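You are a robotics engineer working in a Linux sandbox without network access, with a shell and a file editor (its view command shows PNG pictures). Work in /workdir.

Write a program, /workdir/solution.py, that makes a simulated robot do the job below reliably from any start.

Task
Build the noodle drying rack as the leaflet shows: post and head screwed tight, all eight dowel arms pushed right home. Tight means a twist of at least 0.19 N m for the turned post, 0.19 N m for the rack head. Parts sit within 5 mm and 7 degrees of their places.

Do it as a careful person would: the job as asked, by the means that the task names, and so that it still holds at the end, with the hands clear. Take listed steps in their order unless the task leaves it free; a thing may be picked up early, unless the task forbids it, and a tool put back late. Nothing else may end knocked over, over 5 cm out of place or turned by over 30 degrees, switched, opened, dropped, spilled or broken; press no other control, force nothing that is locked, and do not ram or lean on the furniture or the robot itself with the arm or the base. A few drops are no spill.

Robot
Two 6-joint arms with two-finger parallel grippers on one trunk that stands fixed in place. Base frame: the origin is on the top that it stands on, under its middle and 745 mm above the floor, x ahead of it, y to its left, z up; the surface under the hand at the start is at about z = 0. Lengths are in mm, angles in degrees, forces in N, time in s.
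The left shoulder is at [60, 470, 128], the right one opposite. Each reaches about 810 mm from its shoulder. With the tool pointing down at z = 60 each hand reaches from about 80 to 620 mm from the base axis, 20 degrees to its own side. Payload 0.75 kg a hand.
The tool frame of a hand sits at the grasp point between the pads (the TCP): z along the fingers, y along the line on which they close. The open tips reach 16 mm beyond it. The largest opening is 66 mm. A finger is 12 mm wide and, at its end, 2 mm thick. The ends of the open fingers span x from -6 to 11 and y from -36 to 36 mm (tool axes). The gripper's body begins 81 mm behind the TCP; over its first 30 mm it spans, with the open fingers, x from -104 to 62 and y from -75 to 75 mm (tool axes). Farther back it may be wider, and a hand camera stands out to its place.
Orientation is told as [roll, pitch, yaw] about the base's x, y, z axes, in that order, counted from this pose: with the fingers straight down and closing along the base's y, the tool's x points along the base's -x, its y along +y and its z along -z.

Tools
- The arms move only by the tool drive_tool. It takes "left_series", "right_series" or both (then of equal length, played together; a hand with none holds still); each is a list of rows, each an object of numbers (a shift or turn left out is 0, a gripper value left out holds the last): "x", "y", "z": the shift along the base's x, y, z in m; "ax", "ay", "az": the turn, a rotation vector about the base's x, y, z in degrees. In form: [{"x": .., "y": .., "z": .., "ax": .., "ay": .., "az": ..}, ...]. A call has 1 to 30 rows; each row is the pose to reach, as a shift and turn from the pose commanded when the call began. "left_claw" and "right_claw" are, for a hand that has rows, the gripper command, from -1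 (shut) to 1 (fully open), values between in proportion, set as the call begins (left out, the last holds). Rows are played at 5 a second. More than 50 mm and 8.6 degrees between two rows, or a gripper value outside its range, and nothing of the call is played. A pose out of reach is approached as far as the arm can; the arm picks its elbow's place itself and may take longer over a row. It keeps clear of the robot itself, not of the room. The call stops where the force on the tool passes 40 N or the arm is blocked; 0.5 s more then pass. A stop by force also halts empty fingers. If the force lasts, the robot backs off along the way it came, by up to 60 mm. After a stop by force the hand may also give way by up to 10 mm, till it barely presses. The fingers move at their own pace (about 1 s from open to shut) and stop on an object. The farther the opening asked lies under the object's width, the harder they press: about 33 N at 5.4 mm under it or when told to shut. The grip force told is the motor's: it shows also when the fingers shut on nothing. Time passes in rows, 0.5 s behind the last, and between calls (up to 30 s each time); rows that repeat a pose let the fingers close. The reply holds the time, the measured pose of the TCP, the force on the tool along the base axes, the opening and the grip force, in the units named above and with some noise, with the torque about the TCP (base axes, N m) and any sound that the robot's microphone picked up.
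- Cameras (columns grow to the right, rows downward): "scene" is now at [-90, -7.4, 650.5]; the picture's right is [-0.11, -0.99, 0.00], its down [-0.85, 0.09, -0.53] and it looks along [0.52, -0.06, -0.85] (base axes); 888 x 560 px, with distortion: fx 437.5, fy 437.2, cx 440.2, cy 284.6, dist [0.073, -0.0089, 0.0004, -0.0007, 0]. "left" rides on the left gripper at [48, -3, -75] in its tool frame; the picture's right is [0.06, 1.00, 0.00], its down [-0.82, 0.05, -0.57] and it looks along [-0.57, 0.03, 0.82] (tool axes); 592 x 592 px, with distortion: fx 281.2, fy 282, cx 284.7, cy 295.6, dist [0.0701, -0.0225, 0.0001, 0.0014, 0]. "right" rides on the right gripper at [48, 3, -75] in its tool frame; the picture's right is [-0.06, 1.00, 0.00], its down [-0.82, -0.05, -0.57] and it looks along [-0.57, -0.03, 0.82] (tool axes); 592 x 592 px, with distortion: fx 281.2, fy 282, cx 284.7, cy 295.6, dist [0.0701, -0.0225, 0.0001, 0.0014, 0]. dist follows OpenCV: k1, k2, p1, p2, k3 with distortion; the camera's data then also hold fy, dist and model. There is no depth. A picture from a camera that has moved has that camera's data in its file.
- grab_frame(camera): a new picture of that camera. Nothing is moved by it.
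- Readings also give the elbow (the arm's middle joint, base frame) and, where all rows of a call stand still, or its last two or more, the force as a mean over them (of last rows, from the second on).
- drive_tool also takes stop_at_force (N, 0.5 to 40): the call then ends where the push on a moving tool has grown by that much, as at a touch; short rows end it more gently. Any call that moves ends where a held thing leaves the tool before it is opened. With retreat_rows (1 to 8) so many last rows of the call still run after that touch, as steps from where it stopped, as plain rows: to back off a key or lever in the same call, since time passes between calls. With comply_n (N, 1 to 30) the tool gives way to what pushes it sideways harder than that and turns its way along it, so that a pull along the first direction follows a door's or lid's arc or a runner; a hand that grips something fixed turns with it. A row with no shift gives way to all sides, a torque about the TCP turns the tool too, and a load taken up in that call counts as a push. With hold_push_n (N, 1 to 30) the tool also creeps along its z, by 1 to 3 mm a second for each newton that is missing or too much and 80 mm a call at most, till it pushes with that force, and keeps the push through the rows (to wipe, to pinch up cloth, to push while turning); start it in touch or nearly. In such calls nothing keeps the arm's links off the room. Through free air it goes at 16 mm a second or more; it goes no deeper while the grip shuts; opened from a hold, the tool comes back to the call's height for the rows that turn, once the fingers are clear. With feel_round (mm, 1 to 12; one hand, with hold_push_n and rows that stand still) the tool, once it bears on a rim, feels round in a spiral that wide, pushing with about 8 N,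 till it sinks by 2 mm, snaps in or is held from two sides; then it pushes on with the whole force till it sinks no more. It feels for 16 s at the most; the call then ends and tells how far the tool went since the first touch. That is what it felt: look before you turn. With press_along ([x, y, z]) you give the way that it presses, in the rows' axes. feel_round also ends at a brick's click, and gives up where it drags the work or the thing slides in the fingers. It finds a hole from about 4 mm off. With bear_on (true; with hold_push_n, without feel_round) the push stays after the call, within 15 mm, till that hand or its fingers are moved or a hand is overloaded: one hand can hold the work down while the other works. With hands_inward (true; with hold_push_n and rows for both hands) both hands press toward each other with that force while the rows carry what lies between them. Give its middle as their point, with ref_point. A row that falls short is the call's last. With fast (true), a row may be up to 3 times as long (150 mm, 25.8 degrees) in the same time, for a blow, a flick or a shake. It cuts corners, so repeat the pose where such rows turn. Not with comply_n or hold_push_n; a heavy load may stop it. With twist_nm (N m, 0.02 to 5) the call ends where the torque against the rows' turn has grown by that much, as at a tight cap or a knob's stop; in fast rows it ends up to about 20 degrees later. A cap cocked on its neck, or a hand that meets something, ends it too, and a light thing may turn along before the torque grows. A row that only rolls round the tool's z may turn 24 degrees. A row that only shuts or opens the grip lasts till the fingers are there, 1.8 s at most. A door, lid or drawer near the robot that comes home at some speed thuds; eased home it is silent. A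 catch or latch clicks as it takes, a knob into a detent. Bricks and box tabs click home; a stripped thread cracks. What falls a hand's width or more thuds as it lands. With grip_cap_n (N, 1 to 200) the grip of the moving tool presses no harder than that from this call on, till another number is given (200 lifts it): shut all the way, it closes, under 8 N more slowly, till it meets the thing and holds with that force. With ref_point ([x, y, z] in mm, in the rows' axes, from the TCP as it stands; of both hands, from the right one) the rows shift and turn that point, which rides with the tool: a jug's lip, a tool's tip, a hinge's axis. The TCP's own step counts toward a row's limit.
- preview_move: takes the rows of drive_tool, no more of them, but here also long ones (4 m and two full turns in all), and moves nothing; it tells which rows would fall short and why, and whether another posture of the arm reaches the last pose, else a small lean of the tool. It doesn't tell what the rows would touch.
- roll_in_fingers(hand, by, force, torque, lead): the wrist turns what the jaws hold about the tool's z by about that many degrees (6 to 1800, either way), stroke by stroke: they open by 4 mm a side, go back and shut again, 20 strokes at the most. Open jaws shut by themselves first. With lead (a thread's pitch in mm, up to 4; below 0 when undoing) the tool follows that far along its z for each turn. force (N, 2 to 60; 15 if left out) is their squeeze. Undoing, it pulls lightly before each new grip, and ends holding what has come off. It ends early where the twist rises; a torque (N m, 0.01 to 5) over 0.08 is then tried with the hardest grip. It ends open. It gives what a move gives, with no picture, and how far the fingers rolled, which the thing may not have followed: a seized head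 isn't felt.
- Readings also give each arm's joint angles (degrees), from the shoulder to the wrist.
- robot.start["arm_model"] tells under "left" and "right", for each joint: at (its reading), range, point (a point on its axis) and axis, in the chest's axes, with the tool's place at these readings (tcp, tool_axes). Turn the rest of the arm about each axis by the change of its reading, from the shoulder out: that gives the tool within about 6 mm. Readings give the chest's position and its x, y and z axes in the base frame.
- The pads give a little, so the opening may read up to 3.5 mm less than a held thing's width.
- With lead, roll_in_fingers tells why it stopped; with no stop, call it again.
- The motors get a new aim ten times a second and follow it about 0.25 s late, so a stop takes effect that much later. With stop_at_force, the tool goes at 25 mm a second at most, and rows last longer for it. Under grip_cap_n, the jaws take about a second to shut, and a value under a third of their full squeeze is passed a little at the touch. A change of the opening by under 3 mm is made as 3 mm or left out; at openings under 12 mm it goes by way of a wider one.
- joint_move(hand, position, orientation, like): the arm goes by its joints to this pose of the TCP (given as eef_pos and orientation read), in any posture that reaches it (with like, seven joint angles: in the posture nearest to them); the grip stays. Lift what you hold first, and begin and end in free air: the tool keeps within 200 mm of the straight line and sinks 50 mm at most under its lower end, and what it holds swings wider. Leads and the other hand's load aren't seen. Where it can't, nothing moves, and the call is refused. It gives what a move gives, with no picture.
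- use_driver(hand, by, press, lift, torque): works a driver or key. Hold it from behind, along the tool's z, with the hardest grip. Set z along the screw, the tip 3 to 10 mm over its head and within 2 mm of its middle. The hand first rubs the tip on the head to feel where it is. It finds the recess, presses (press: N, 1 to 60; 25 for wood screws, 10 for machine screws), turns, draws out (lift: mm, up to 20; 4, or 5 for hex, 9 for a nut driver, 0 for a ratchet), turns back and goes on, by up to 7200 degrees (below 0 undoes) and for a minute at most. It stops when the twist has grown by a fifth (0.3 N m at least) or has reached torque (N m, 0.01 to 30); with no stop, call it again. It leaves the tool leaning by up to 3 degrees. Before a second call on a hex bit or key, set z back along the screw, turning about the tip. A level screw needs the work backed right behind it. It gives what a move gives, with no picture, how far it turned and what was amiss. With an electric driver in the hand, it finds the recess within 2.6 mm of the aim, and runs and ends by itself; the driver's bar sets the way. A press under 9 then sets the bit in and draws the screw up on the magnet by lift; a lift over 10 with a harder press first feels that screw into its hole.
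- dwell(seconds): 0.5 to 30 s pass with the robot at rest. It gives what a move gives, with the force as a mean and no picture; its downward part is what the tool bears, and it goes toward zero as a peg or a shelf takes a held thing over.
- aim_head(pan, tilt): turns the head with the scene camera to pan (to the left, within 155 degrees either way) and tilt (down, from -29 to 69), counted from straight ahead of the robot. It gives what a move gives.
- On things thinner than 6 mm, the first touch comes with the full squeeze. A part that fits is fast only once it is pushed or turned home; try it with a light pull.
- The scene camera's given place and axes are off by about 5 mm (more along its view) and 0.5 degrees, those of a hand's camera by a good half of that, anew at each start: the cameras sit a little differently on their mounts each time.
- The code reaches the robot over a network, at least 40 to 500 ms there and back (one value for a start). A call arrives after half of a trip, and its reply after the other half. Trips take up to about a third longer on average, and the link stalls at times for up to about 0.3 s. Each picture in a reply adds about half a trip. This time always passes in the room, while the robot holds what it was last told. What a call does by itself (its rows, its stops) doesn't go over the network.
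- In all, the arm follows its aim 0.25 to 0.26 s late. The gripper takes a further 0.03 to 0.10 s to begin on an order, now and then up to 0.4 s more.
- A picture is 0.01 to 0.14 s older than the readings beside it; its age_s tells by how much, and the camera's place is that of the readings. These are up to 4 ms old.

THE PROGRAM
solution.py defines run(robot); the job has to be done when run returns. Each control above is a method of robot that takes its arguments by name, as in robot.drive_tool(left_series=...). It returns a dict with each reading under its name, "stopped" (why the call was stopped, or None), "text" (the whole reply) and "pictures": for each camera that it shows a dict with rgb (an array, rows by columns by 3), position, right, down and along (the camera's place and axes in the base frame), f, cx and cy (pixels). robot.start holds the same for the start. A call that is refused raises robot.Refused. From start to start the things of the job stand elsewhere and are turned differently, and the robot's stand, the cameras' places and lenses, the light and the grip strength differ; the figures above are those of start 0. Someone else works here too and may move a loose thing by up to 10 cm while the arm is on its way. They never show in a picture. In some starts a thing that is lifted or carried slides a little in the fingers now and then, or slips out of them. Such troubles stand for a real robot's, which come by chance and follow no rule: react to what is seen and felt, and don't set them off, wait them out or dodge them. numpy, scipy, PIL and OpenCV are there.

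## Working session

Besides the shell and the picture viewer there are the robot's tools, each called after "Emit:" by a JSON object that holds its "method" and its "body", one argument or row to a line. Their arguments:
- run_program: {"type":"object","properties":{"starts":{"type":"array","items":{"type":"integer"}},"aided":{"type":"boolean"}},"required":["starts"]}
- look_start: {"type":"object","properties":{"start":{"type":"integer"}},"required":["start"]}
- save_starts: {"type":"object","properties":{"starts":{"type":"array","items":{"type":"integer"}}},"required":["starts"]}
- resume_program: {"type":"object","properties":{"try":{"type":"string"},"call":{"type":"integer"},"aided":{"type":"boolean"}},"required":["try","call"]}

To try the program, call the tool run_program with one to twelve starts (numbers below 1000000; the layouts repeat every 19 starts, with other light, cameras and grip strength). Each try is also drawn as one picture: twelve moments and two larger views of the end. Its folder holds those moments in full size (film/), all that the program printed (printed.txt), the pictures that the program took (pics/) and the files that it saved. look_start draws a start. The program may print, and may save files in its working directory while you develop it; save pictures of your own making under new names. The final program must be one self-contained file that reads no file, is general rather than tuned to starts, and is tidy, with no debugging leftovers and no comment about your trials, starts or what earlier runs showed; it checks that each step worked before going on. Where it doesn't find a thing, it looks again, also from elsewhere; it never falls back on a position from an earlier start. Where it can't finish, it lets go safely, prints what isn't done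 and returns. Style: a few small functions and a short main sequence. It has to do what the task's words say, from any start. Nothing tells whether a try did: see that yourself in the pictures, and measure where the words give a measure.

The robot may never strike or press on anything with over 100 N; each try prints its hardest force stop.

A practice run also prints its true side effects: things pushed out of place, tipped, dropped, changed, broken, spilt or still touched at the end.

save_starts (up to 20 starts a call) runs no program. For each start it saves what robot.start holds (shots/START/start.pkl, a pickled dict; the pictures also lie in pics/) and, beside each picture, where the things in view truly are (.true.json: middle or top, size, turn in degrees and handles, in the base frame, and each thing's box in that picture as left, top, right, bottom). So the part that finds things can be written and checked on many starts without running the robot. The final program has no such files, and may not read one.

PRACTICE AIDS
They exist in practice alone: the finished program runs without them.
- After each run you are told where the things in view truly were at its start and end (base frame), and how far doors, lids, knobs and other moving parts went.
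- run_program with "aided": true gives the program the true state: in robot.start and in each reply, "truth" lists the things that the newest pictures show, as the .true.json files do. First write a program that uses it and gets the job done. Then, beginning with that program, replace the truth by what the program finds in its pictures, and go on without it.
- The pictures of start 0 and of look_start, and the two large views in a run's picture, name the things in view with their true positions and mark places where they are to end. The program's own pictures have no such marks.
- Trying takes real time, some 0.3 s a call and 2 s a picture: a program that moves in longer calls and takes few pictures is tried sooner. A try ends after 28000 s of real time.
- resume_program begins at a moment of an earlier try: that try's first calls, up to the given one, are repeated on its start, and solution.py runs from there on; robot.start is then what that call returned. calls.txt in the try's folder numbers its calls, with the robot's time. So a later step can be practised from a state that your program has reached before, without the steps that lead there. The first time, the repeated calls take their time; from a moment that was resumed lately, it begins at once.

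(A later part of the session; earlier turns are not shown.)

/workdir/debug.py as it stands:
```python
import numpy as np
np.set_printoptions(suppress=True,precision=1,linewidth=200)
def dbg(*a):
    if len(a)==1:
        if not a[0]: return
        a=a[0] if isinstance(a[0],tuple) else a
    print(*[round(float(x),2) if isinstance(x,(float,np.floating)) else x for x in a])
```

```bash
cd /workdir && ls && cat core.py
```

```text
__pycache__
arms.py
arms_old.py
ba.py
core.py
debug.py
dev.py
errm.py
exp.py
exp_old.py
geo.py
kin.py
mont.py
pfr.py
pics
plot.py
runs
sfm.py
shots
solution.py
start0
t_cal.py
t_dow.py
t_find.py
t_head.py
t_k.py
t_lay.py
t_leaf.py
v
vis.py
"""Builds the noodle drying rack: post onto the foot, head onto the post, eight dowels into the head.

Lengths are in mm and angles in degrees. A pose is a 4 x 4 matrix in the base frame.
"""
import cv2
import numpy as np
from numpy.linalg import inv, norm
from scipy.ndimage import gaussian_filter1d
from scipy.spatial.transform import Rotation

from debug import dbg
X, Y, Z = np.eye(3)
DOWNWARD = np.diag([-1.0, 1.0, -1.0, 1.0])


class Trouble(Exception):
    """A step did not work."""


# ---------------------------------------------------------------- geometry

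def unit(v):
    return v / np.maximum(norm(v, axis=-1, keepdims=True), 1e-9)


def motion(shift=(0, 0, 0), turn=(0, 0, 0)):
    """The pose made of a shift and a rotation vector."""
    pose = np.eye(4)
    pose[:3, :3] = cv2.Rodrigues(np.radians(np.array(turn, float)))[0]
    pose[:3, 3] = shift
    return pose


def swing(point, turn):
    """The motion that turns about a point."""
    return motion(point, turn) @ motion(-np.asarray(point, float))


def turn_of(pose):
    return Rotation.from_matrix(pose[:3, :3]).as_rotvec(degrees=True)


def apply(pose, points):
    return np.asarray(points, float) @ pose[:3, :3].T + pose[:3, 3]


def from_axes(point, axes):
    pose = motion(point)
    u, _, v = np.linalg.svd(np.array(axes, float).T)
    pose[:3, :3] = u @ v
    return pose


def heading(angle):
    return np.array([np.cos(np.radians(angle)), np.sin(np.radians(angle)), 0.0])


def bearing(v):
    return np.degrees(np.arctan2(v[1], v[0]))


def wrap(angle, period=360):
    return (angle + period / 2) % period - period / 2


def hand_pose(point, facing, lean=0):
    """A tool pose whose camera looks toward the bearing `facing`, the fingers leaning that way too."""
    return motion(point, Z * facing) @ motion(turn=-Y * lean) @ DOWNWARD


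def between(a, b, share):
    pose = motion(turn=turn_of(b @ inv(a)) * share) @ a
    pose[:3, 3] = a[:3, 3] + (b - a)[:3, 3] * share
    return pose


class Unknown:
    """Numbers to be fitted to pictures, each expected to be zero within its spread."""

    def __init__(self, spread):
        self.spread = np.array(spread, float)
        self.value = np.zeros(len(spread))

    def motion(self):
        return motion(self.value[:3], self.value[3:])


# ---------------------------------------------------------------- shapes

RING = 72


class Shape:
    """A turned part: its (radius, height) profile, and the sign of its wood's tint."""

    def __init__(self, name, tint, profile):
        self.name, self.tint = name, tint
        self.profile = np.array(profile, float)
        self.length = self.profile[-1, 1]
        around = np.array([heading(a) for a in np.arange(RING) * 360 / RING])
        self.mesh = np.concatenate([around * r + Z * z for r, z in self.profile])


FOOT = Shape("foot", -1, [(94, 0), (95, 2), (95, 15), (60, 20)])
POST = Shape("post", 1, [(26, 0), (26, 16), (15.3, 32), (15, 141), (19.3, 162.5), (19.3, 176)])
HEAD = Shape("head", -1, [(43.3, 0), (45, 2), (45, 29.7), (43.3, 31.8), (16, 32), (16, 52), (14, 54.6), (8, 55.3)])
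DOWEL = Shape("dowel", 1, [(4.5, 0), (6, 3), (6, 147), (4.5, 150)])


class Part:
    """A shape at a place. The spread of its offset is given along and about its own axes."""

    def __init__(self, shape, pose, spread):
        self.shape, self.rough = shape, pose
        self.offset = Unknown(spread)
        self.unknowns = [self.offset]

    @property
    def pose(self):
        return self.rough @ self.offset.motion()

    def at(self, height):
        return apply(self.pose, Z * height)

    @property
    def middle(self):
        return self.at(self.shape.length / 2)

    @property
    def axis(self):
        return self.pose[:3, 2]

    def outline(self, view):
        """Points of the silhouette, and the outward normals there in the picture."""
        mesh = apply(self.pose, self.shape.mesh)
        local = apply(inv(view.pose), mesh)
        flat = (local[:, :2] / np.maximum(local[:, 2:], 1)).astype(np.float32)
        pixels = view.project(mesh)
        filled = np.zeros(view.tint.shape, np.uint8)
        sides = [np.zeros((0, 2), int)]
        for i in range(0, len(mesh) - RING, RING):
            if local[i:i + 2 * RING, 2].min() > 15:
                hull = i + cv2.convexHull(flat[i:i + 2 * RING], returnPoints=False).ravel()
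                cv2.fillConvexPoly(filled, np.round(pixels[hull] * 16).astype(np.int32), 1, shift=4)
                sides.append(np.c_[hull, np.roll(hull, -1)])
        a, b = np.concatenate(sides).T
        run = np.r_[0, np.cumsum(norm(pixels[b] - pixels[a], axis=1))]
        marks = np.arange(1, run[-1], 3)
        k = np.searchsorted(run, marks) - 1
        step = mesh[b[k]] - mesh[a[k]]
        points = mesh[a[k]] + step * ((marks - run[k]) / (run[k + 1] - run[k]))[:, None]
        spots, normals = view.normals(points, step)
        keep = view.shows(spots) & (sample(filled.astype(np.float32), spots + 1.6 * normals) < 0.3)
        return points[keep], normals[keep]

    def contrast(self, view):
        """A picture in which the part is bright and its surroundings are about zero."""
        return np.clip(view.tint * self.shape.tint, -0.03, 0.22)


class Holes:
    """The eight level holes of a head, the first of them along its x."""

    def __init__(self, head):
        self.head, self.unknowns = head, head.unknowns

    @property
    def pose(self):
        return self.head.pose

    def mouth(self, k):
        """A pose on the rim whose z points into hole k and whose x points down."""
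        return self.pose @ motion(turn=Z * (45 * k + 180)) @ motion([-45, 0, 16], Y * 90)

    def outline(self, view):
        ring = np.array([heading(angle) for angle in range(0, 360, 15)])
        mouths = [m for m in map(self.mouth, range(8)) if unit((m - view.pose)[:3, 3]) @ m[:3, 2] > 0.4]
        points = np.reshape([apply(m, ring * 6.1 + Z * 2.8) for m in mouths], (-1, 3))
        tangents = np.reshape([np.cross(Z, ring) @ m[:3, :3].T for m in mouths], (-1, 3))
        spots, normals = view.normals(points, tangents)
        return points[view.shows(spots)], normals[view.shows(spots)]

    def contrast(self, view):
        return -0.3 * view.light


# ---------------------------------------------------------------- pictures

def sample(image, spots):
    """The image's values at an array of (column, row) spots."""
    if spots.size == 0:
        return np.zeros(spots.shape[:-1] + image.shape[2:])
    grid = spots.reshape(len(spots), -1, 2).astype(np.float32)
    values = cv2.remap(image, grid, None, cv2.INTER_LINEAR, borderMode=cv2.BORDER_REPLICATE)
    return values.reshape(spots.shape[:-1] + image.shape[2:])


def camera_pose(picture):
    return from_axes(picture["position"], [picture["right"], picture["down"], picture["along"]])


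class View:
    """A picture. Its tint is below zero on red wood, above zero on pale wood and near zero elsewhere."""

    def __init__(self, picture, mount, arm=None):
        self.rgb = picture["rgb"].astype(np.float32)
        log = np.log(cv2.GaussianBlur(self.rgb, (0, 0), 1.0) + 6)
        tint = 2 * log[..., 1] - log[..., 0] - log[..., 2]
        self.tint = tint - np.median(tint)
        self.light = log.mean(axis=2)
        self.focal = np.array([picture["f"], picture["fy"]])
        self.centre = np.array([picture["cx"], picture["cy"]])
        self.dist = picture["dist"]
        self.told, self.mount, self.arm = camera_pose(picture), mount, arm
        self.unknowns = [mount]
        if arm:
            self.joints = arm.solve(self.told @ inv(arm.camera), arm.joints)[0]
            self.width = arm.width
            self.play = Unknown([1, 1, 1, 0.25, 0.25, 0.25])
            self.unknowns += [arm.offsets, self.play]

    @property
    def tool(self):
        return self.arm.forward(self.joints + self.arm.offsets.value) @ self.play.motion()

    @property
    def pose(self):
        return (self.tool @ self.arm.camera if self.arm else self.told) @ self.mount.motion()

    def project(self, points):
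        local = apply(inv(self.pose), points)
        x, y = np.moveaxis(np.clip(local[..., :2] / np.maximum(local[..., 2:], 1), -3, 3), -1, 0)
        k1, k2, p1, p2, k3 = self.dist
        r2 = np.minimum(x * x + y * y, 2.6)
        gain = 1 + r2 * (k1 + r2 * (k2 + r2 * k3))
        bent = [x * gain + 2 * p1 * x * y + p2 * (r2 + 2 * x * x), y * gain + 2 * p2 * x * y + p1 * (r2 + 2 * y * y)]
        return np.stack(bent, axis=-1) * self.focal + self.centre

    def normals(self, points, tangents):
        spots = self.project(points)
        along = unit(self.project(points + 0.05 * unit(tangents)) - spots)
        return spots, along[:, ::-1] * [1, -1]

    def past_fingers(self, points):
        """Which of the points the hand's own fingers do not hide."""
        if not self.arm:
            return np.ones(len(points), bool)
        eye, local = (inv(self.tool) @ self.pose)[:3, 3], apply(inv(self.tool), points)
        share = (eye[0] + 3) / np.maximum(eye[0] - local[:, 0], 1e-6)
        crossing = eye + (local - eye) * share[:, None]
        return (share > 1) | (crossing[:, 2] > 22) | (np.abs(crossing[:, 1]) < self.width / 2)

    def shows(self, spots, margin=5):
        return ((spots > margin) & (spots < np.array(self.tint.shape[::-1]) - 1 - margin)).all(axis=-1)


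def find_edges(view, contrast, spots, normals, reach):
    """How many pixels along each normal the part truly ends; NaN where no edge shows."""
    def across(image, offsets):
        line = spots[:, None] + offsets[..., None] * normals[:, None]
        return sum(sample(image, line + k * normals[:, None, ::-1] * [1, -1]) for k in (-1.5, 0, 1.5)) / 3

    rows = np.arange(len(spots))
    wide = np.arange(-reach - 4, reach + 4.1, 0.5)
    drop = -8 * gaussian_filter1d(across(contrast, wide[None]), 2.5, axis=1, order=1)[:, 7:-7]
    wide = wide[7:-7]
    k = (drop * (1 - 0.3 * (wide / wide[-1]) ** 2)).argmax(axis=1)
    near = np.arange(-4, 4.1, 0.5)
    slope = norm(gaussian_filter1d(across(view.rgb, wide[k, None] + near), 1.3, axis=1, order=1), axis=2)
    j = (slope * np.exp(-near ** 2 / 12))[:, 3:-3].argmax(axis=1) + 3
    a, b, c = slope[rows, j - 1], slope[rows, j], slope[rows, j + 1]
    found = (drop[rows, k] > 0.045) & (k > 0) & (k < len(wide) - 1) & (b >= np.maximum(a, c))
    return np.where(found, wide[k] + near[j] + 0.25 * (a - c) / np.minimum(a - 2 * b + c, -1e-6), np.nan)


def measure(view, part, reach):
    """The part's outline points, their normals and how far the picture's edges lie from them."""
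    points, normals = part.outline(view)
    seen = view.past_fingers(points)
    points, normals = points[seen], normals[seen]
    if len(points) == 0:
        return points, normals, np.zeros(0)
    return points, normals, find_edges(view, part.contrast(view), view.project(points), normals, reach)


def support(view, part):
    """The share of the part's outline that the picture bears out."""
    gaps = measure(view, part, 3)[2]
    return (np.abs(gaps) < 1.2).sum() / max(len(gaps), 30)


def sensitivity(thing, columns, count):
    """How a view or part shifts and turns in the base frame with each of the unknowns."""
    matrix, back = np.zeros((6, count)), inv(thing.pose)
    for unknown in thing.unknowns:
        for i, column in enumerate(columns.get(unknown, [])):
            unknown.value[i] += 1e-3
            change = thing.pose @ back
            unknown.value[i] -= 1e-3
            matrix[:, column] = np.r_[change[:3, 3], change[2, 1], change[0, 2], change[1, 0]] / 1e-3
    return matrix


def fit(views, parts, also=(), reaches=(12, 7, 4, 3, 2)):
    """Moves the parts, and changes the unknowns in `also`, till the outlines lie on the pictures' edges."""
    unknowns = list(dict.fromkeys([u for part in parts for u in part.unknowns] + list(also)))
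    ends = np.cumsum([len(u.value) for u in unknowns])
    columns = {u: np.arange(end - len(u.value), end) for u, end in zip(unknowns, ends)}
    stiffness = np.concatenate([u.spread for u in unknowns]) ** -2.0
    for reach in reaches:
        moves = {thing: sensitivity(thing, columns, ends[-1]) for thing in [*views, *parts]}
        slopes, gaps = [], []
        for view in views:
            for part in parts:
                points, normals, gap = measure(view, part, reach)
                found = ~np.isnan(gap)
                points, normals = points[found], normals[found]
                shifted = view.project(points + 0.01 * np.eye(3)[:, None]) - view.project(points)
                pull = (shifted * normals).sum(axis=2).T / 0.01
                slopes.append(np.c_[pull, np.cross(points, pull)] @ (moves[part] - moves[view]))
                gaps.append(gap[found])
        slopes, gaps = np.concatenate(slopes), np.concatenate(gaps)
        value = np.concatenate([u.value for u in unknowns])
        step = np.zeros(len(value))
        for scale in np.array([3, 2, 1.4, 1, 1]) * reach / 4:
            weighted = slopes.T / (1 + ((gaps - slopes @ step) / scale) ** 2) ** 2
            step = np.linalg.solve(weighted @ slopes + np.diag(stiffness), weighted @ gaps - stiffness * value)
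        for unknown in unknowns:
            unknown.value += step[columns[unknown]]


# ---------------------------------------------------------------- finding things

CELL = 2.5
TABLE = np.stack(np.meshgrid(np.arange(-80, 720, CELL), np.arange(-640, 660, CELL), indexing="ij"), axis=-1)


def standing(shape, point):
    return Part(shape, motion([point[0], point[1], 0]), [15, 15, 0.3, 0.2, 0.2, 0.01])


def lying(shape, middle, angle):
    """A part on its side, its own x pointing down and its top toward the bearing `angle`."""
    droop = 2.4 if shape is POST else 0
    pose = motion(middle, Z * angle) @ motion(turn=Y * (90 + droop)) @ motion(-Z * shape.length / 2)
    return Part(shape, pose, [1, 15, 15, 8, 0.5, 0.01])


def footprint(shape, angle):
    """A filter that answers 1 to the shape seen from above: upright, or lying along `angle`."""
    grid = np.stack(np.meshgrid(*[np.arange(-46, 47) * CELL] * 2, indexing="ij"), axis=-1)
    if angle is None:
        inside = norm(grid, axis=2) < shape.profile[:, 0].max()
    else:
        along, aside = grid @ heading(angle)[:2] + shape.length / 2, grid @ heading(angle + 90)[:2]
        inside = np.abs(aside) < np.interp(along, *shape.profile.T[::-1], left=0, right=0)
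    rim = (cv2.dilate(inside.astype(np.uint8), cv2.getStructuringElement(cv2.MORPH_ELLIPSE, (11, 11))) > 0) & ~inside
    return (inside / inside.sum() - rim / rim.sum()).astype(np.float32)


def candidates(view, shape, height, angles, count):
    """The likeliest (point, angle) pairs for a shape whose widest part is `height` above the table."""
    ground = np.dstack([TABLE, np.full(TABLE.shape[:2], height)])
    spots = view.project(ground)
    tint = sample(view.tint, spots) * shape.tint * view.shows(spots, 0)
    wood = (np.clip((tint - 0.04) / 0.08, 0, 1) * (tint < 0.45 if shape.tint > 0 else 1)).astype(np.float32)
    answers = np.array([cv2.filter2D(wood, -1, footprint(shape, angle)) for angle in angles])
    best = answers.max(axis=0)
    for _ in range(count):
        i, j = np.unravel_index(best.argmax(), best.shape)
        if best[i, j] < 0.3:
            return
        angle = angles[answers[:, i, j].argmax()]
        yield ground[i, j], angle
        apart = TABLE - TABLE[i, j]
        along = heading(angle or 0)[:2]
        apart = apart - np.clip(apart @ along, -60, 60)[..., None] * along * (angle is not None)
        best[norm(apart, axis=2) < shape.profile[:, 0].max() + 8] = 0


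def find(view, shape, upright, height, count=3):
    """The parts of this shape that the picture shows on the table, the clearest first."""
    angles = [None] if upright else np.arange(0, 360, 10) if shape is POST else np.arange(0, 180, 5)
    found = []
    for point, angle in candidates(view, shape, height, angles, count):
        options = [standing(shape, point)] if upright else [lying(shape, point, angle)]
        if shape is POST and not upright:
            options.append(lying(shape, point, angle + 180))
        for part in options:
            fit([view], [part], reaches=(10, 7, 4, 3, 2) if view.arm else (6, 4, 3, 2))
            part.support = support(view, part)
        found.append(max(options, key=lambda part: part.support))
    return sorted([part for part in found if part.support > 0.45], key=lambda part: -part.support)
```

```bash
cd /workdir && cat arms.py && cat exp.py && cat debug.py
```

```text
from core import *
# ---------------------------------------------------------------- arms

JOINTS = [0, 1, 3, 4, 5, 6]
OPEN = 66.0
WRIST = 200.0
FRICTION = np.array([0.1, 0.55, 0.18, 0.05, 0.1, 0.1])
STIFFNESS = np.array([1.3, 5.5, 4.0, 1.05, 1.6, 0.17])


class Arm:
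    """One arm. Its true pose is its reading plus joint offsets that are fitted to its camera's pictures.

    The joints are soft: `lag` is how far they come to rest from their command in free air,
    and `sense` tells the way each of them moved last.
    """

    def __init__(self, robot, name):
        self.robot, self.name = robot, name
        self.side = 1 if name == "left" else -1
        model, chest = robot.start["arm_model"][name], np.array(robot.start["chest position"])
        self.zero = np.array(model["at"])[JOINTS]
        self.limits = np.array(model["range"])[JOINTS].T
        self.pivots = np.array(model["point"])[JOINTS] + chest
        self.axes = unit(np.array(model["axis"])[JOINTS])
        self.zero_pose = from_axes(model["tcp"] + chest, model["tool_axes"])
        self.camera = inv(self.zero_pose) @ camera_pose(robot.start["pictures"][name])
        self.offsets = Unknown([2.5, 0.7, 0.7, 2.5, 2.5, 2.5])
        self.mount = Unknown([2.5, 2.5, 2.5, 0.4, 0.4, 0.4])
        self.sense, self.lag = np.zeros(6), np.zeros(6)
        self.read(robot.start)
        self.command = self.joints

    def read(self, reply):
        told = motion(reply[self.name + "_eef_pos"])
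        told[:3, :3] = Rotation.from_euler("xyz", reply[self.name + "_orientation"], degrees=True).as_matrix()
        self.joints = self.solve(told @ DOWNWARD, np.array(reply[self.name + "_joint angles"])[JOINTS])[0]
        self.width = reply[self.name + "_width"]
        self.force = np.array(reply.get(self.name + "_mean force", reply[self.name + "_wrist_force"]))
        self.twist = told[:3, 2] @ reply[self.name + "_torque"]

    def links(self, joints):
        poses = [np.eye(4)]
        for pivot, axis, angle in zip(self.pivots, self.axes, joints - self.zero):
            poses.append(poses[-1] @ swing(pivot, axis * angle))
        return np.array(poses[1:])

    def forward(self, joints):
        return self.links(joints)[-1] @ self.zero_pose

    def slopes(self, joints):
        """The tool's pose, and how it shifts and turns per radian of each joint."""
        links = self.links(joints)
        pose = links[-1] @ self.zero_pose
        axes = np.einsum("nij,nj->ni", links[:, :3, :3], self.axes)
        pivots = np.einsum("nij,nj->ni", links[:, :3, :3], self.pivots) + links[:, :3, 3]
        return pose, np.c_[np.cross(axes, pose[:3, 3] - pivots), WRIST * axes]

    def solve(self, goal, joints):
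        """The joint angles for a pose, found from nearby ones, and by how much they miss it."""
        for _ in range(40):
            pose, slopes = self.slopes(joints)
            miss = np.r_[(goal - pose)[:3, 3], WRIST * np.radians(turn_of(goal @ inv(pose)))]
            if norm(miss) < 0.03:
                break
            step = np.degrees(np.linalg.solve(slopes @ slopes.T + 100 * np.eye(6), slopes @ miss))
            joints = np.clip(joints + step * min(1, 25 / np.abs(step).max()), *self.limits)
        return joints, norm(miss)

    @property
    def pose(self):
        return self.forward(self.joints + self.offsets.value)

    def posture(self, goal):
        """The motor angles for a true pose, with the elbow up and the wrist unflipped; None if out of reach."""
        wrist = apply(goal, -Z * WRIST) - self.pivots[0]
        for forearm, roll in ((0, 0), (0, 120), (0, -120), (90, -60), (-90, 60), (90, 120), (-90, -120)):
            joints, miss = self.solve(goal, np.array([-self.side * bearing(wrist), 10, 90, forearm, 70, roll]))
            joints = joints - self.offsets.value
            if miss < 1 and joints[4] > 15 and (np.abs(joints - self.limits) > 1).all():
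                return joints
        return None

    def line(self, goal, step=20, count=None):
        """The motor angles along a straight line to a true pose."""
        now, path = self.pose, [self.joints]
        count = count or int(min(30, max(norm((goal - now)[:3, 3]) / step, norm(turn_of(goal @ inv(now))) / 6) + 1))
        for i in range(count):
            joints = self.solve(between(now, goal, (i + 1) / count), path[-1] + self.offsets.value)[0]
            path.append(joints - self.offsets.value)
        return np.array(path[1:])

    def bend(self, force):
        """How far the joints must be aimed beyond a thing to push it with this force."""
        return self.slopes(self.joints)[1][:, :3] @ force / 1000 / STIFFNESS

    def commands(self, path):
        """The angles to command so that the motors reach those of the path in spite of lag and friction."""
        commands = []
        for last, joints in zip([self.joints, *path], path):
            self.sense = np.clip(self.sense + (joints - last) / 0.15, -1, 1)
            commands.append(joints + self.lag + FRICTION * self.sense)
        return commands

    def rows(self, commands, opening=None):
        """This arm's arguments of drive_tool."""
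        start, self.command = self.forward(self.command), commands[-1]
        steps = [np.r_[(pose - start)[:3, 3] / 1000, turn_of(pose @ inv(start))] for pose in map(self.forward, commands)]
        rows = {self.name + "_series": [dict(zip(("x", "y", "z", "ax", "ay", "az"), s.tolist())) for s in steps]}
        if opening is not None:
            rows[self.name + "_claw"] = 2 * opening / OPEN - 1
        return rows

    def call(self, control, **arguments):
        reply = getattr(self.robot, control)(**arguments)
        for arm in (self, self.other):
            arm.read(reply)
            if reply["stopped"] and arm.name + "_series" in arguments:
                arm.command = arm.joints + arm.lag
        dbg(reply["stopped"] and ("   !", reply["stopped"]))
        return reply

    def drive(self, commands, opening=None, **options):
        return self.call("drive_tool", **self.rows(commands, opening), **options)

    def roll(self, by, step, **options):
        """Turns the last joint alone, clockwise as seen from behind the hand."""
        axis = self.forward(self.command)[:3, 2]
        turns = np.linspace(0, by, int(np.ceil(abs(by) / step)) + 1)[1:, None] * axis
        self.command = self.command + np.eye(6)[5] * by * np.sign(self.axes[5] @ self.zero_pose[:3, 2])
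        options[self.name + "_series"] = [dict(zip(("ax", "ay", "az"), turn.tolist())) for turn in turns]
        return self.call("drive_tool", **options)

    def grip(self, opening):
        self.drive([self.command], opening)

    def press(self, goal, force=(0, 0, 0), step=4):
        """Aims at a true pose in touch with something, and beyond it so as to push with a force."""
        self.drive(self.commands(self.line(goal, step) + self.bend(force)))

    def follow(self, path, opening=None):
        """Drives through motor angles in free air."""
        self.drive(self.commands(path), opening)
        self.lag = self.command - self.joints - FRICTION * self.sense

    def move(self, goal, step=20, opening=None):
        self.follow(self.line(goal, step), opening)

    def settle(self, goal, within=2.0, point=(0, 0, 0), tries=6):
        """Moves to a true pose and corrects until the tool's `point` is that near to its place."""
        for i in range(tries):
            miss = norm(apply(goal, point) - apply(self.pose, point))
            if miss < within and norm(turn_of(goal @ inv(self.pose))) < 1.5:
                break
            self.move(goal if miss > 5 else between(self.pose, goal, 0.8))
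        dbg(('  settle', self.name, i, apply(self.pose, point) - apply(goal, point)))

    def travel(self, goal, opening=None):
        """Moves joint by joint through free air."""
        end = self.posture(goal)
        if end is None:
            raise Trouble(f"the {self.name} hand cannot reach {goal[:3, 3].round()}")
        count = int(np.abs(end - self.joints).max() / 6 + 1)
        while True:
            path = np.linspace(self.joints, end, count + 1)
            poses = [self.forward(joints) for joints in path]
            if all(norm((b - a)[:3, 3]) < 32 and norm(turn_of(b @ inv(a))) < 6.5 for a, b in zip(poses, poses[1:])):
                break
            count += 1
        for chunk in np.array_split(path[1:], count // 24 + 1):
            self.follow(chunk, opening)

    def confirm(self):
        """Makes the robot's commanded pose the very one that is kept here."""
        pose = self.forward(self.command)
        angles = Rotation.from_matrix((pose @ DOWNWARD)[:3, :3]).as_euler("xyz", degrees=True)
        self.call("joint_move", hand=self.name, position=pose[:3, 3].tolist(), orientation=angles.tolist(),
                  like=np.insert(self.joints, 2, 0).tolist())

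    def look(self):
        return View(self.robot.grab_frame(camera=self.name)["pictures"][self.name], self.mount, self)


def aim(view, parts):
    """Turns a hand camera's view so that the parts fall roughly where its picture shows them."""
    drawn = np.zeros(view.tint.shape, np.float32)
    for part in parts:
        points = part.outline(view)[0]
        if len(points) > 10:
            cv2.fillConvexPoly(drawn, cv2.convexHull(view.project(points).astype(np.int32)), part.shape.tint)
    seen = cv2.copyMakeBorder(np.clip(view.tint, -0.15, 0.15), *[50] * 4, cv2.BORDER_CONSTANT)
    right, down = np.array(cv2.minMaxLoc(cv2.matchTemplate(seen, drawn, cv2.TM_CCORR))[3]) - 50
    turn = view.arm.camera[:3, :3] @ np.degrees([down, -right, 0]) / (1.25 * view.focal[0])
    view.play.value += np.r_[swing(view.arm.camera[:3, 3], turn)[:3, 3], turn]
from arms import *
import pickle
class Spy:
    """counts calls and keeps the last reply"""
    def __init__(s,robot,n=0): s.r=robot; s.n=n; s.start=robot.start; s.Refused=robot.Refused; s.last=robot.start
    def __getattr__(s,k):
        f=getattr(s.r,k)
        def g(**a):
            s.n+=1; r=f(**a); s.last=r; return r
        return g
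    def __reduce__(s): return (int,())
def save(name,robot,*state):
    pickle.dump((robot.n,state),open(f'ck_{name}.pkl','wb')); print('== checkpoint',name,'call',robot.n)
def load(robot,run,name):
    n,state=pickle.load(open(f'/workdir/runs/{run}/ck_{name}.pkl','rb')); robot=Spy(robot,n)
    for s in state:
        if hasattr(s,'robot'): s.robot=robot
        for a in getattr(s,'arms',()): a.robot=robot
    return (robot,*state)
def mkarms(robot):
    L,R=Arm(robot,'left'),Arm(robot,'right'); L.other=R;R.other=L; return L,R
def park(a): a.travel(hand_pose([270,a.side*560,330],-a.side*60))
def scene(robot,sm): return View(robot.grab_frame(camera='scene')['pictures']['scene'],sm)
def calibrate(robot,L,R):
    sm=Unknown([3,3,5,.5,.5,.5])
    for a in(L,R): park(a)
    sv=scene(robot,sm)
    parts=find(sv,FOOT,1,12,1)+find(sv,HEAD,1,22,1)+find(sv,POST,0,23,1)+find(sv,DOWEL,0,20,10)[:8]
    views=[sv]
    for a in(L,R):
        s=a.side; c=np.mean([p.middle for p in parts[3:] if p.middle[1]*s>0],axis=0)*[1,1,0]
        for face,back,z,lean in((-90,-10,200,0),(-20,30,190,-10),(-160,80,180,5),(60,100,200,-15),(-90,30,150,15)):
            face=face*s
            a.travel(hand_pose(c-heading(face)*back+Z*z,face,lean))
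            v=a.look(); aim(v,parts); views.append(v)
            fit(views,parts,[u for w in views for u in w.unknowns],reaches=(16,10,5))
        park(a)
    fit(views,parts,[u for w in views for u in w.unknowns],reaches=(6,4,3,2,2))
    for a in(L,R): print(a.name,a.offsets.value,a.mount.value)
    print(sm.value,[p.middle for p in parts[:3]])
    return sm,parts
def err(a,g): return np.r_[(a.pose-g)[:3,3],turn_of(a.pose@inv(g))]
def up(T,h): return motion(Z*h)@T
def say(a,tag=''):
    r=a.robot.last
    extra=[l for l in r['text'].split('\n') if not l.startswith(('left','right','time_s','chest','head pan','stopped'))]
    print(tag,'t',r.get('time_s'),'p',a.pose[:3,3],'z',(a.pose[:3,2]*57.3)[:2],'F',a.force,'tw %.2f'%a.twist,'w',a.width,'roll',round(a.joints[5]),extra or '')
def tru(robot,*names):
    for t in robot.last.get('truth',[]):
        if any(n in t['name'] for n in names): print('     T',t['name'],t['centre'],'yaw',t['yaw'],'tilt',t['tilt'],t['foot_top_z'])
def inhand(a,shape,T,spread=(3,3,5,4,4,.01)):
    v=a.look(); p=Part(shape,T,spread); fit([v],[p]); return p,v
def dow(robot):
    T=robot.last.get('truth',[])
    ds=[t for t in T if t['name']=='dowel arm' and t['centre'][2]>100]
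    hd=[t for t in T if t['name']=='rack head']
    if not hd: return
    print('     head',hd[0]['centre'],hd[0]['yaw'],hd[0]['tilt'],' | '.join('r %.1f az %.1f z %d pitch %.1f yaw %d'%(norm((d:=np.array(t['centre'])-hd[0]['centre'])[:2]),bearing(d),t['centre'][2],np.degrees(np.arcsin((t['foot_top_z'][1]-t['foot_top_z'][0]-13.7)/150)),t['yaw']) for t in ds))
def both(pairs,**o):
    n=max(len(c) for a,c in pairs); args={}
    for a,c in pairs: args.update(a.rows(list(c)+[c[-1]]*(n-len(c))))
    return a.call('drive_tool',**args,**o)
def follow2(goals,count=2):
    both([(a,a.commands(a.line(g,count=count))) for a,g in goals.items()])
    for a in goals: a.lag=a.command-a.joints-FRICTION*a.sense
import numpy as np
np.set_printoptions(suppress=True,precision=1,linewidth=200)
def dbg(*a):
    if len(a)==1:
        if not a[0]: return
        a=a[0] if isinstance(a[0],tuple) else a
    print(*[round(float(x),2) if isinstance(x,(float,np.floating)) else x for x in a])
```

```bash
cd /workdir && for r in 012 015 016 018; do echo "=== $r"; cat runs/${r}_start0/solution.py; done; echo ==== current; cat solution.py
```

```text
=== 012
import sys; sys.path.insert(0,'/workdir')
from exp import *
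def run(robot):
    robot=Spy(robot)
    L,R=mkarms(robot); sm,parts=calibrate(robot,L,R)
    foot,head,post=parts[:3]; a=L
    save('cal',robot,L,R,sm,parts)
    g=hand_pose(foot.at(42),-60); a.travel(up(g,120),40); a.move(up(g,50)); v=a.look(); fit([v],[foot]); g=hand_pose(foot.at(42),-60)
    a.settle(up(g,25),2); a.settle(g,2); a.grip(0); say(a,'grip'); a.look()
    g=hand_pose([200,-12,42],-60); a.press(g,step=10); say(a,'drag'); tru(robot,'foot')
    a.grip(40); a.move(up(a.pose,100)); v=a.look(); foot=standing(FOOT,[200,-12]); fit([v],[foot]); print(foot.at(0)); a.grip(66); tru(robot,'foot')
    g=hand_pose(post.at(115)+2*Z,bearing(post.axis)+180,25)
    a.travel(up(g,200)); a.move(up(g,80)); v=a.look(); post=find(v,POST,0,23,1)[0]; print(post.middle,post.axis,post.support)
    g=hand_pose(post.at(115)+2*Z,bearing(post.axis)+180,25)
    a.settle(up(g,25),3); a.settle(g,3); a.grip(0); say(a,'grip')
    held=inv(a.pose)@post.pose
    a.settle(up(a.pose,130),10)
    best=[]
    for az in range(0,360,15):
        T=motion([400,220,0],Z*az)@inv(held); q=a.posture(T)
        if q is not None and a.posture(up(T,80)) is not None: best.append((abs(wrap(bearing(T[:3,2])+75)),T))
    T=min(best,key=lambda b:b[0])[1]
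    a.travel(up(T,80)); a.settle(up(T,15),3); a.press(up(T,-12)); say(a,'down'); print(err(a,T)); tru(robot,'post')
    a.press(a.pose); a.grip(66); say(a,'open'); tru(robot,'post')
    a.move(motion(-a.pose[:3,2]*70+Z*20)@a.pose); a.move(up(a.pose,120)); 
    post=standing(POST,[400,220]); g=hand_pose(post.at(176),0)
    a.travel(up(g,80)); a.settle(up(g,45),3);  v=a.look(); fit([v],[post]); print('post',post.pose[:3,3],support(v,post))
    g=hand_pose(post.at(176),0)
    a.settle(up(g,20),2); a.settle(g,1.5); a.grip(0); say(a,'grip'); tru(robot,'post')
    held=inv(a.pose)@post.pose
    a.settle(up(a.pose,70),10); 
    g=motion(foot.at(40),Z*60)@inv(held); print(a.posture(g))
    a.travel(up(g,25)); a.confirm(); say(a,'confirm'); a.settle(up(g,12),2,held[:3,3]); v=a.look(); fit([v],[foot]); print('foot',foot.pose[:3,3],support(v,foot))
    p=Part(POST,a.pose@held,(3,3,5,4,4,.01)); fit([v],[p]); print(p.offset.value,support(v,p)); held=inv(v.tool)@p.pose; print(held[:3,3])
    g=motion(foot.at(40),Z*60)@inv(held)
    a.settle(up(g,5),1,held[:3,3]); say(a,'above'); tru(robot,'post','foot'); print((a.pose@held)[:3,3])
    a.press(up(g,-12)); say(a,'down'); tru(robot,'post','foot'); print((a.pose@held)[:3,3])
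    save('onstud',robot,L,R,sm,parts,foot,held)
    z0=a.pose[2,3]; face=60
    for k in range(10):
        P=a.commands(a.line(hand_pose(a.pose[:3,3],face))[-1:]+a.bend(-Z*6))[-1]
        a.drive([a.command,P]+[P@motion(turn=Z*t) for t in np.linspace(0,270,13)[1:]],0,twist_nm=0.15); say(a,'turn'); tru(robot,'post','foot')
        if robot.last['stopped']: break
        g=hand_pose([*a.pose[:2,3],z0-.94*(k+1)],face-270)
        P=a.commands(a.line(g)[-1:])[-1]
        a.drive([P]); a.drive([P]+[P@motion(turn=-Z*t) for t in np.linspace(0,270,13)[1:]],50); say(a,'back'); tru(robot,'post','foot')
    save('seat',robot,L,R,sm,parts,foot,held)
=== 015
import sys; sys.path.insert(0,'/workdir')
from exp import *
def run(robot):
    robot,L,R,sm,parts,foot,held=load(robot,'012_start0','seat'); a=L
    for b in(L,R): b.command=b.solve(b.command,b.joints)[0]
    a.grip(60); a.move(up(a.pose,45)); park(a)
    a=R; head=parts[1]
    sv=scene(robot,sm); foot=find(sv,FOOT,1,12,1)[0]; print(foot.at(0))
    a.travel(hand_pose(foot.at(290)-Y*70,90,10)); v=a.look(); post=Part(POST,motion(foot.at(26)),[10,10,2,.2,.2,.01]); fit([v],[foot,post]); print(foot.at(0),post.at(0),support(v,foot),support(v,post)); a.grip(66); tru(robot,'post')
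    g=hand_pose(head.at(47),90); a.travel(up(g,200)); a.move(up(g,60)); v=a.look(); fit([v],[head]); print(head.at(0),support(v,head))
    g=hand_pose(head.at(47),90); a.settle(up(g,30),2); a.settle(g,1.5); a.grip(0); say(a,'grip'); tru(robot,'head')
    held=inv(a.pose)@head.pose; print(held[:3,3])
    a.settle(up(a.pose,250),10); p,v=inhand(a,HEAD,a.pose@held,(2,2,1,1,1,.01)); print(p.offset.value,support(v,p)); held=inv(v.tool)@p.pose; print(held[:3,3])
    g=motion(post.at(189),Z*(205-90))@inv(held); print(a.posture(g),a.posture(up(g,20)))
    a.confirm(); a.travel(swing(post.at(189),heading(71-90)*12)@up(g,22)); say(a,'near'); print(a.joints,a.lag); a.settle(up(g,5),1.5,held[:3,3]); print(a.joints,a.lag); v=a.look(); fit([v],[foot]); print(foot.at(0),support(v,foot)); a.grip(0); say(a,'above'); tru(robot,'post','head'); print((a.pose@held)[:3,3])
    a.press(up(g,-12)); say(a,'down'); tru(robot,'post','head'); print((a.pose@held)[:3,3])
    save('onstud',robot,L,R,sm,parts,foot,held)
    z0=a.pose[2,3]; face=205
    for k in range(10):
        a.grip(0)
        a.press(hand_pose(a.pose[:3,3],face),-Z*6)
        r=a.roll(270,18,twist_nm=0.12); say(a,'turn'); tru(robot,'post','foot','head')
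        if r['stopped']: break
        g=hand_pose([*a.pose[:2,3],z0-.94*(k+1)],face-270)
        a.press(g); a.grip(44); a.roll(-270,23); say(a,'back')
    a.grip(44); a.move(hand_pose([*a.pose[:2,3],z0-.94*(k+1)],bearing(-a.pose[:3,0])+40)); a.grip(0)
    a.press(a.pose,-Z*10); say(a,'push')
    for t in range(4,50,4):
        a.roll(4,4); say(a,str(t)); tru(robot,'post','foot','head')
        if a.twist>.4: break
    a.press(a.pose); a.grip(55); a.move(up(a.pose,25)); a.move(hand_pose(a.pose[:3,3]+[0,-120,20],bearing(-a.pose[:3,0])))
    a.travel(hand_pose(foot.at(260)-Y*150,90,30)); a.look(); a.travel(hand_pose(foot.at(240)-Y*130,90,30)); a.look();  a.travel(hand_pose(foot.at(240)-Y*130,90,10)); a.look(); a.travel(hand_pose(foot.at(215)-Y*130,90,55)); a.look(); a.grip(66); tru(robot,'post','foot','head')
    park(a); scene(robot,sm)
    save('headon',robot,L,R,sm,parts,foot)
=== 016
import sys; sys.path.insert(0,'/workdir')
from exp import *
def dow(robot,near):
    ds=[t for t in robot.last['truth'] if t['name']=='dowel arm' and t['centre'][2]>100]
    hd=[t for t in robot.last['truth'] if t['name']=='rack head']
    for t in ds:
        d=np.array(t['centre'])-hd[0]['centre']; print('     D r %.1f az %.1f z %d'%(norm(d[:2]),bearing(d),t['centre'][2]),'yaw',t['yaw'],'tilt',t['tilt'],t['foot_top_z'],'head',hd[0]['centre'],hd[0]['yaw'],hd[0]['tilt'])
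def run(robot):
    robot,L,R,sm,parts,foot=load(robot,'015_start0','headon')
    held={}; G={}
    c=np.array([218.2,-5.1,0])
    for a,lean,az in((R,20,-109),(L,35,71)):
        d=min([p for p in parts[3:] if p.middle[1]*a.side>0],key=lambda p:abs(p.middle[1]))
        d=lying(DOWEL,d.middle,wrap(bearing(d.axis),180))
        gr=lambda: hand_pose(d.at(50),bearing(d.axis),lean)@motion(-Z*9)
        a.travel(up(gr(),150)); a.move(up(gr(),60)); v=a.look(); fit([v],[d]); print(d.middle,d.axis,support(v,d))
        a.grip(30); a.settle(up(gr(),25),2); a.settle(gr(),1.5); a.grip(0); say(a,'grip'); print(err(a,gr()))
        held[a]=inv(a.pose)@d.pose; a.look()
        a.move(up(a.pose,60)); p,v=inhand(a,DOWEL,a.pose@held[a],(1,1,6,1,2,.01)); print(p.offset.value,support(v,p))
        mouth=c+heading(az)*42.2+Z*218.3
        G[a]=motion(mouth,Z*(az+180))@motion(turn=Y*100)@motion(-Z*150)
        a.travel(hand_pose([200,a.side*300,260],az+180,lean)); 
        tip=apply(held[a],Z*150)
        a.settle(G[a]@motion(-Z*40)@inv(held[a]),2,tip); a.look()
        a.settle(G[a]@motion(-Z*14)@inv(held[a]),1,tip); a.look(); print(a.joints)
    scene(robot,sm); a.grip(0); dow(robot,0)
    save('front',robot,L,R,sm,parts,held[L],held[R],G[L],G[R])
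    a=R; tip=apply(held[a],Z*150)
    for s in range(-4,26,4):
        a.press(G[a]@motion(Z*s)@inv(held[a]),step=3); say(a,str(s)); print('    tip',apply(inv(G[a])@a.pose,tip)-Z*150); dow(robot,0)
    a.look(); scene(robot,sm)
=== 018
import sys; sys.path.insert(0,'/workdir')
from exp import *
def run(robot):
    robot,L,R,sm,parts,hL,hR,GL,GR=load(robot,'016_start0','front')
    held={L:hL,R:hR}
    head=Part(HEAD,motion([218.2,-5.1,202],Z*71),[5,5,.3,.2,.2,4]); H=Holes(head); K={L:0,R:4}
    M={a:H.mouth(K[a]) for a in K}
    tip=lambda a: apply(held[a],Z*150)
    at=lambda a: apply(inv(M[a])@a.pose,tip(a))
    goal=lambda a,s: M[a]@motion(Z*(s-150))@inv(held[a])
    for a in K: a.settle(goal(a,-45),2,tip(a))
    vs=scene(robot,sm); fit([vs],[head,H],reaches=(5,3,2,2))
    V={a:a.look() for a in K}
    for a,v in V.items():
        d=Part(DOWEL,v.tool@held[a],[2,2,5,2,3,.01]); fit([v],[d],reaches=(20,14,8,5,3,2)); held[a]=inv(v.tool)@d.pose
    fit([vs,*V.values()],[head,H],[v.play for v in V.values()],reaches=(6,4,3,2,2))
    for a,v in V.items():
        held[a]=inv(a.pose)@v.tool@held[a]; print(v.play.value)
    M={a:H.mouth(K[a]) for a in K}; print(head.pose[:3,3],head.offset.value)
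    def rep(t):
        for a in K: print(t,a.name,'tip',at(a),'rot',turn_of(inv(M[a])@a.pose@held[a]),'F',M[a][:3,:3].T@a.force,'w',a.width,'lag',(a.lag*100).round(),a.sense)
        dow(robot)
    rep('pre')
    for s in(-35,-27,-20,-14,-9,-4):
        follow2({a:goal(a,s) for a in K}); rep(s)
    L.look(); R.look(); scene(robot,sm)
    save('near',robot,L,R,sm,parts,held[L],held[R],M[L],M[R])
    for s in(1,6,11,16):
        both([(a,a.commands(a.line(goal(a,s),count=2))) for a in K]); rep(s)
    for F in(3,6,9,12,14,16):
        s=np.mean([at(a)[2] for a in K])
        both([(a,a.commands(a.line(goal(a,s+3),count=2)+a.bend(M[a][:3,2]*F))) for a in K]); rep(f'F{F}')
        if F in(9,16): L.look(); R.look(); scene(robot,sm)
==== current
import sys; sys.path.insert(0,'/workdir')
from exp import *
def run(robot):
    robot=Spy(robot)
    scene(robot,Unknown([1]*6))
    r=robot.dwell(seconds=1); tru(robot,'post','head','foot')
    r=robot.drive_tool(left_series=[dict(x=0)],right_series=[dict(x=0)],left_claw=1,right_claw=1); tru(robot,'post','head','foot')
    r=robot.drive_tool(left_series=[dict(z=.02)],right_series=[dict(z=.01)]); tru(robot,'post','head','foot')
    robot.dwell(seconds=20); tru(robot,'post','head','foot')
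    m=robot.start['arm_model']['left'] if 'arm_model' in robot.start else None; print(m)
```

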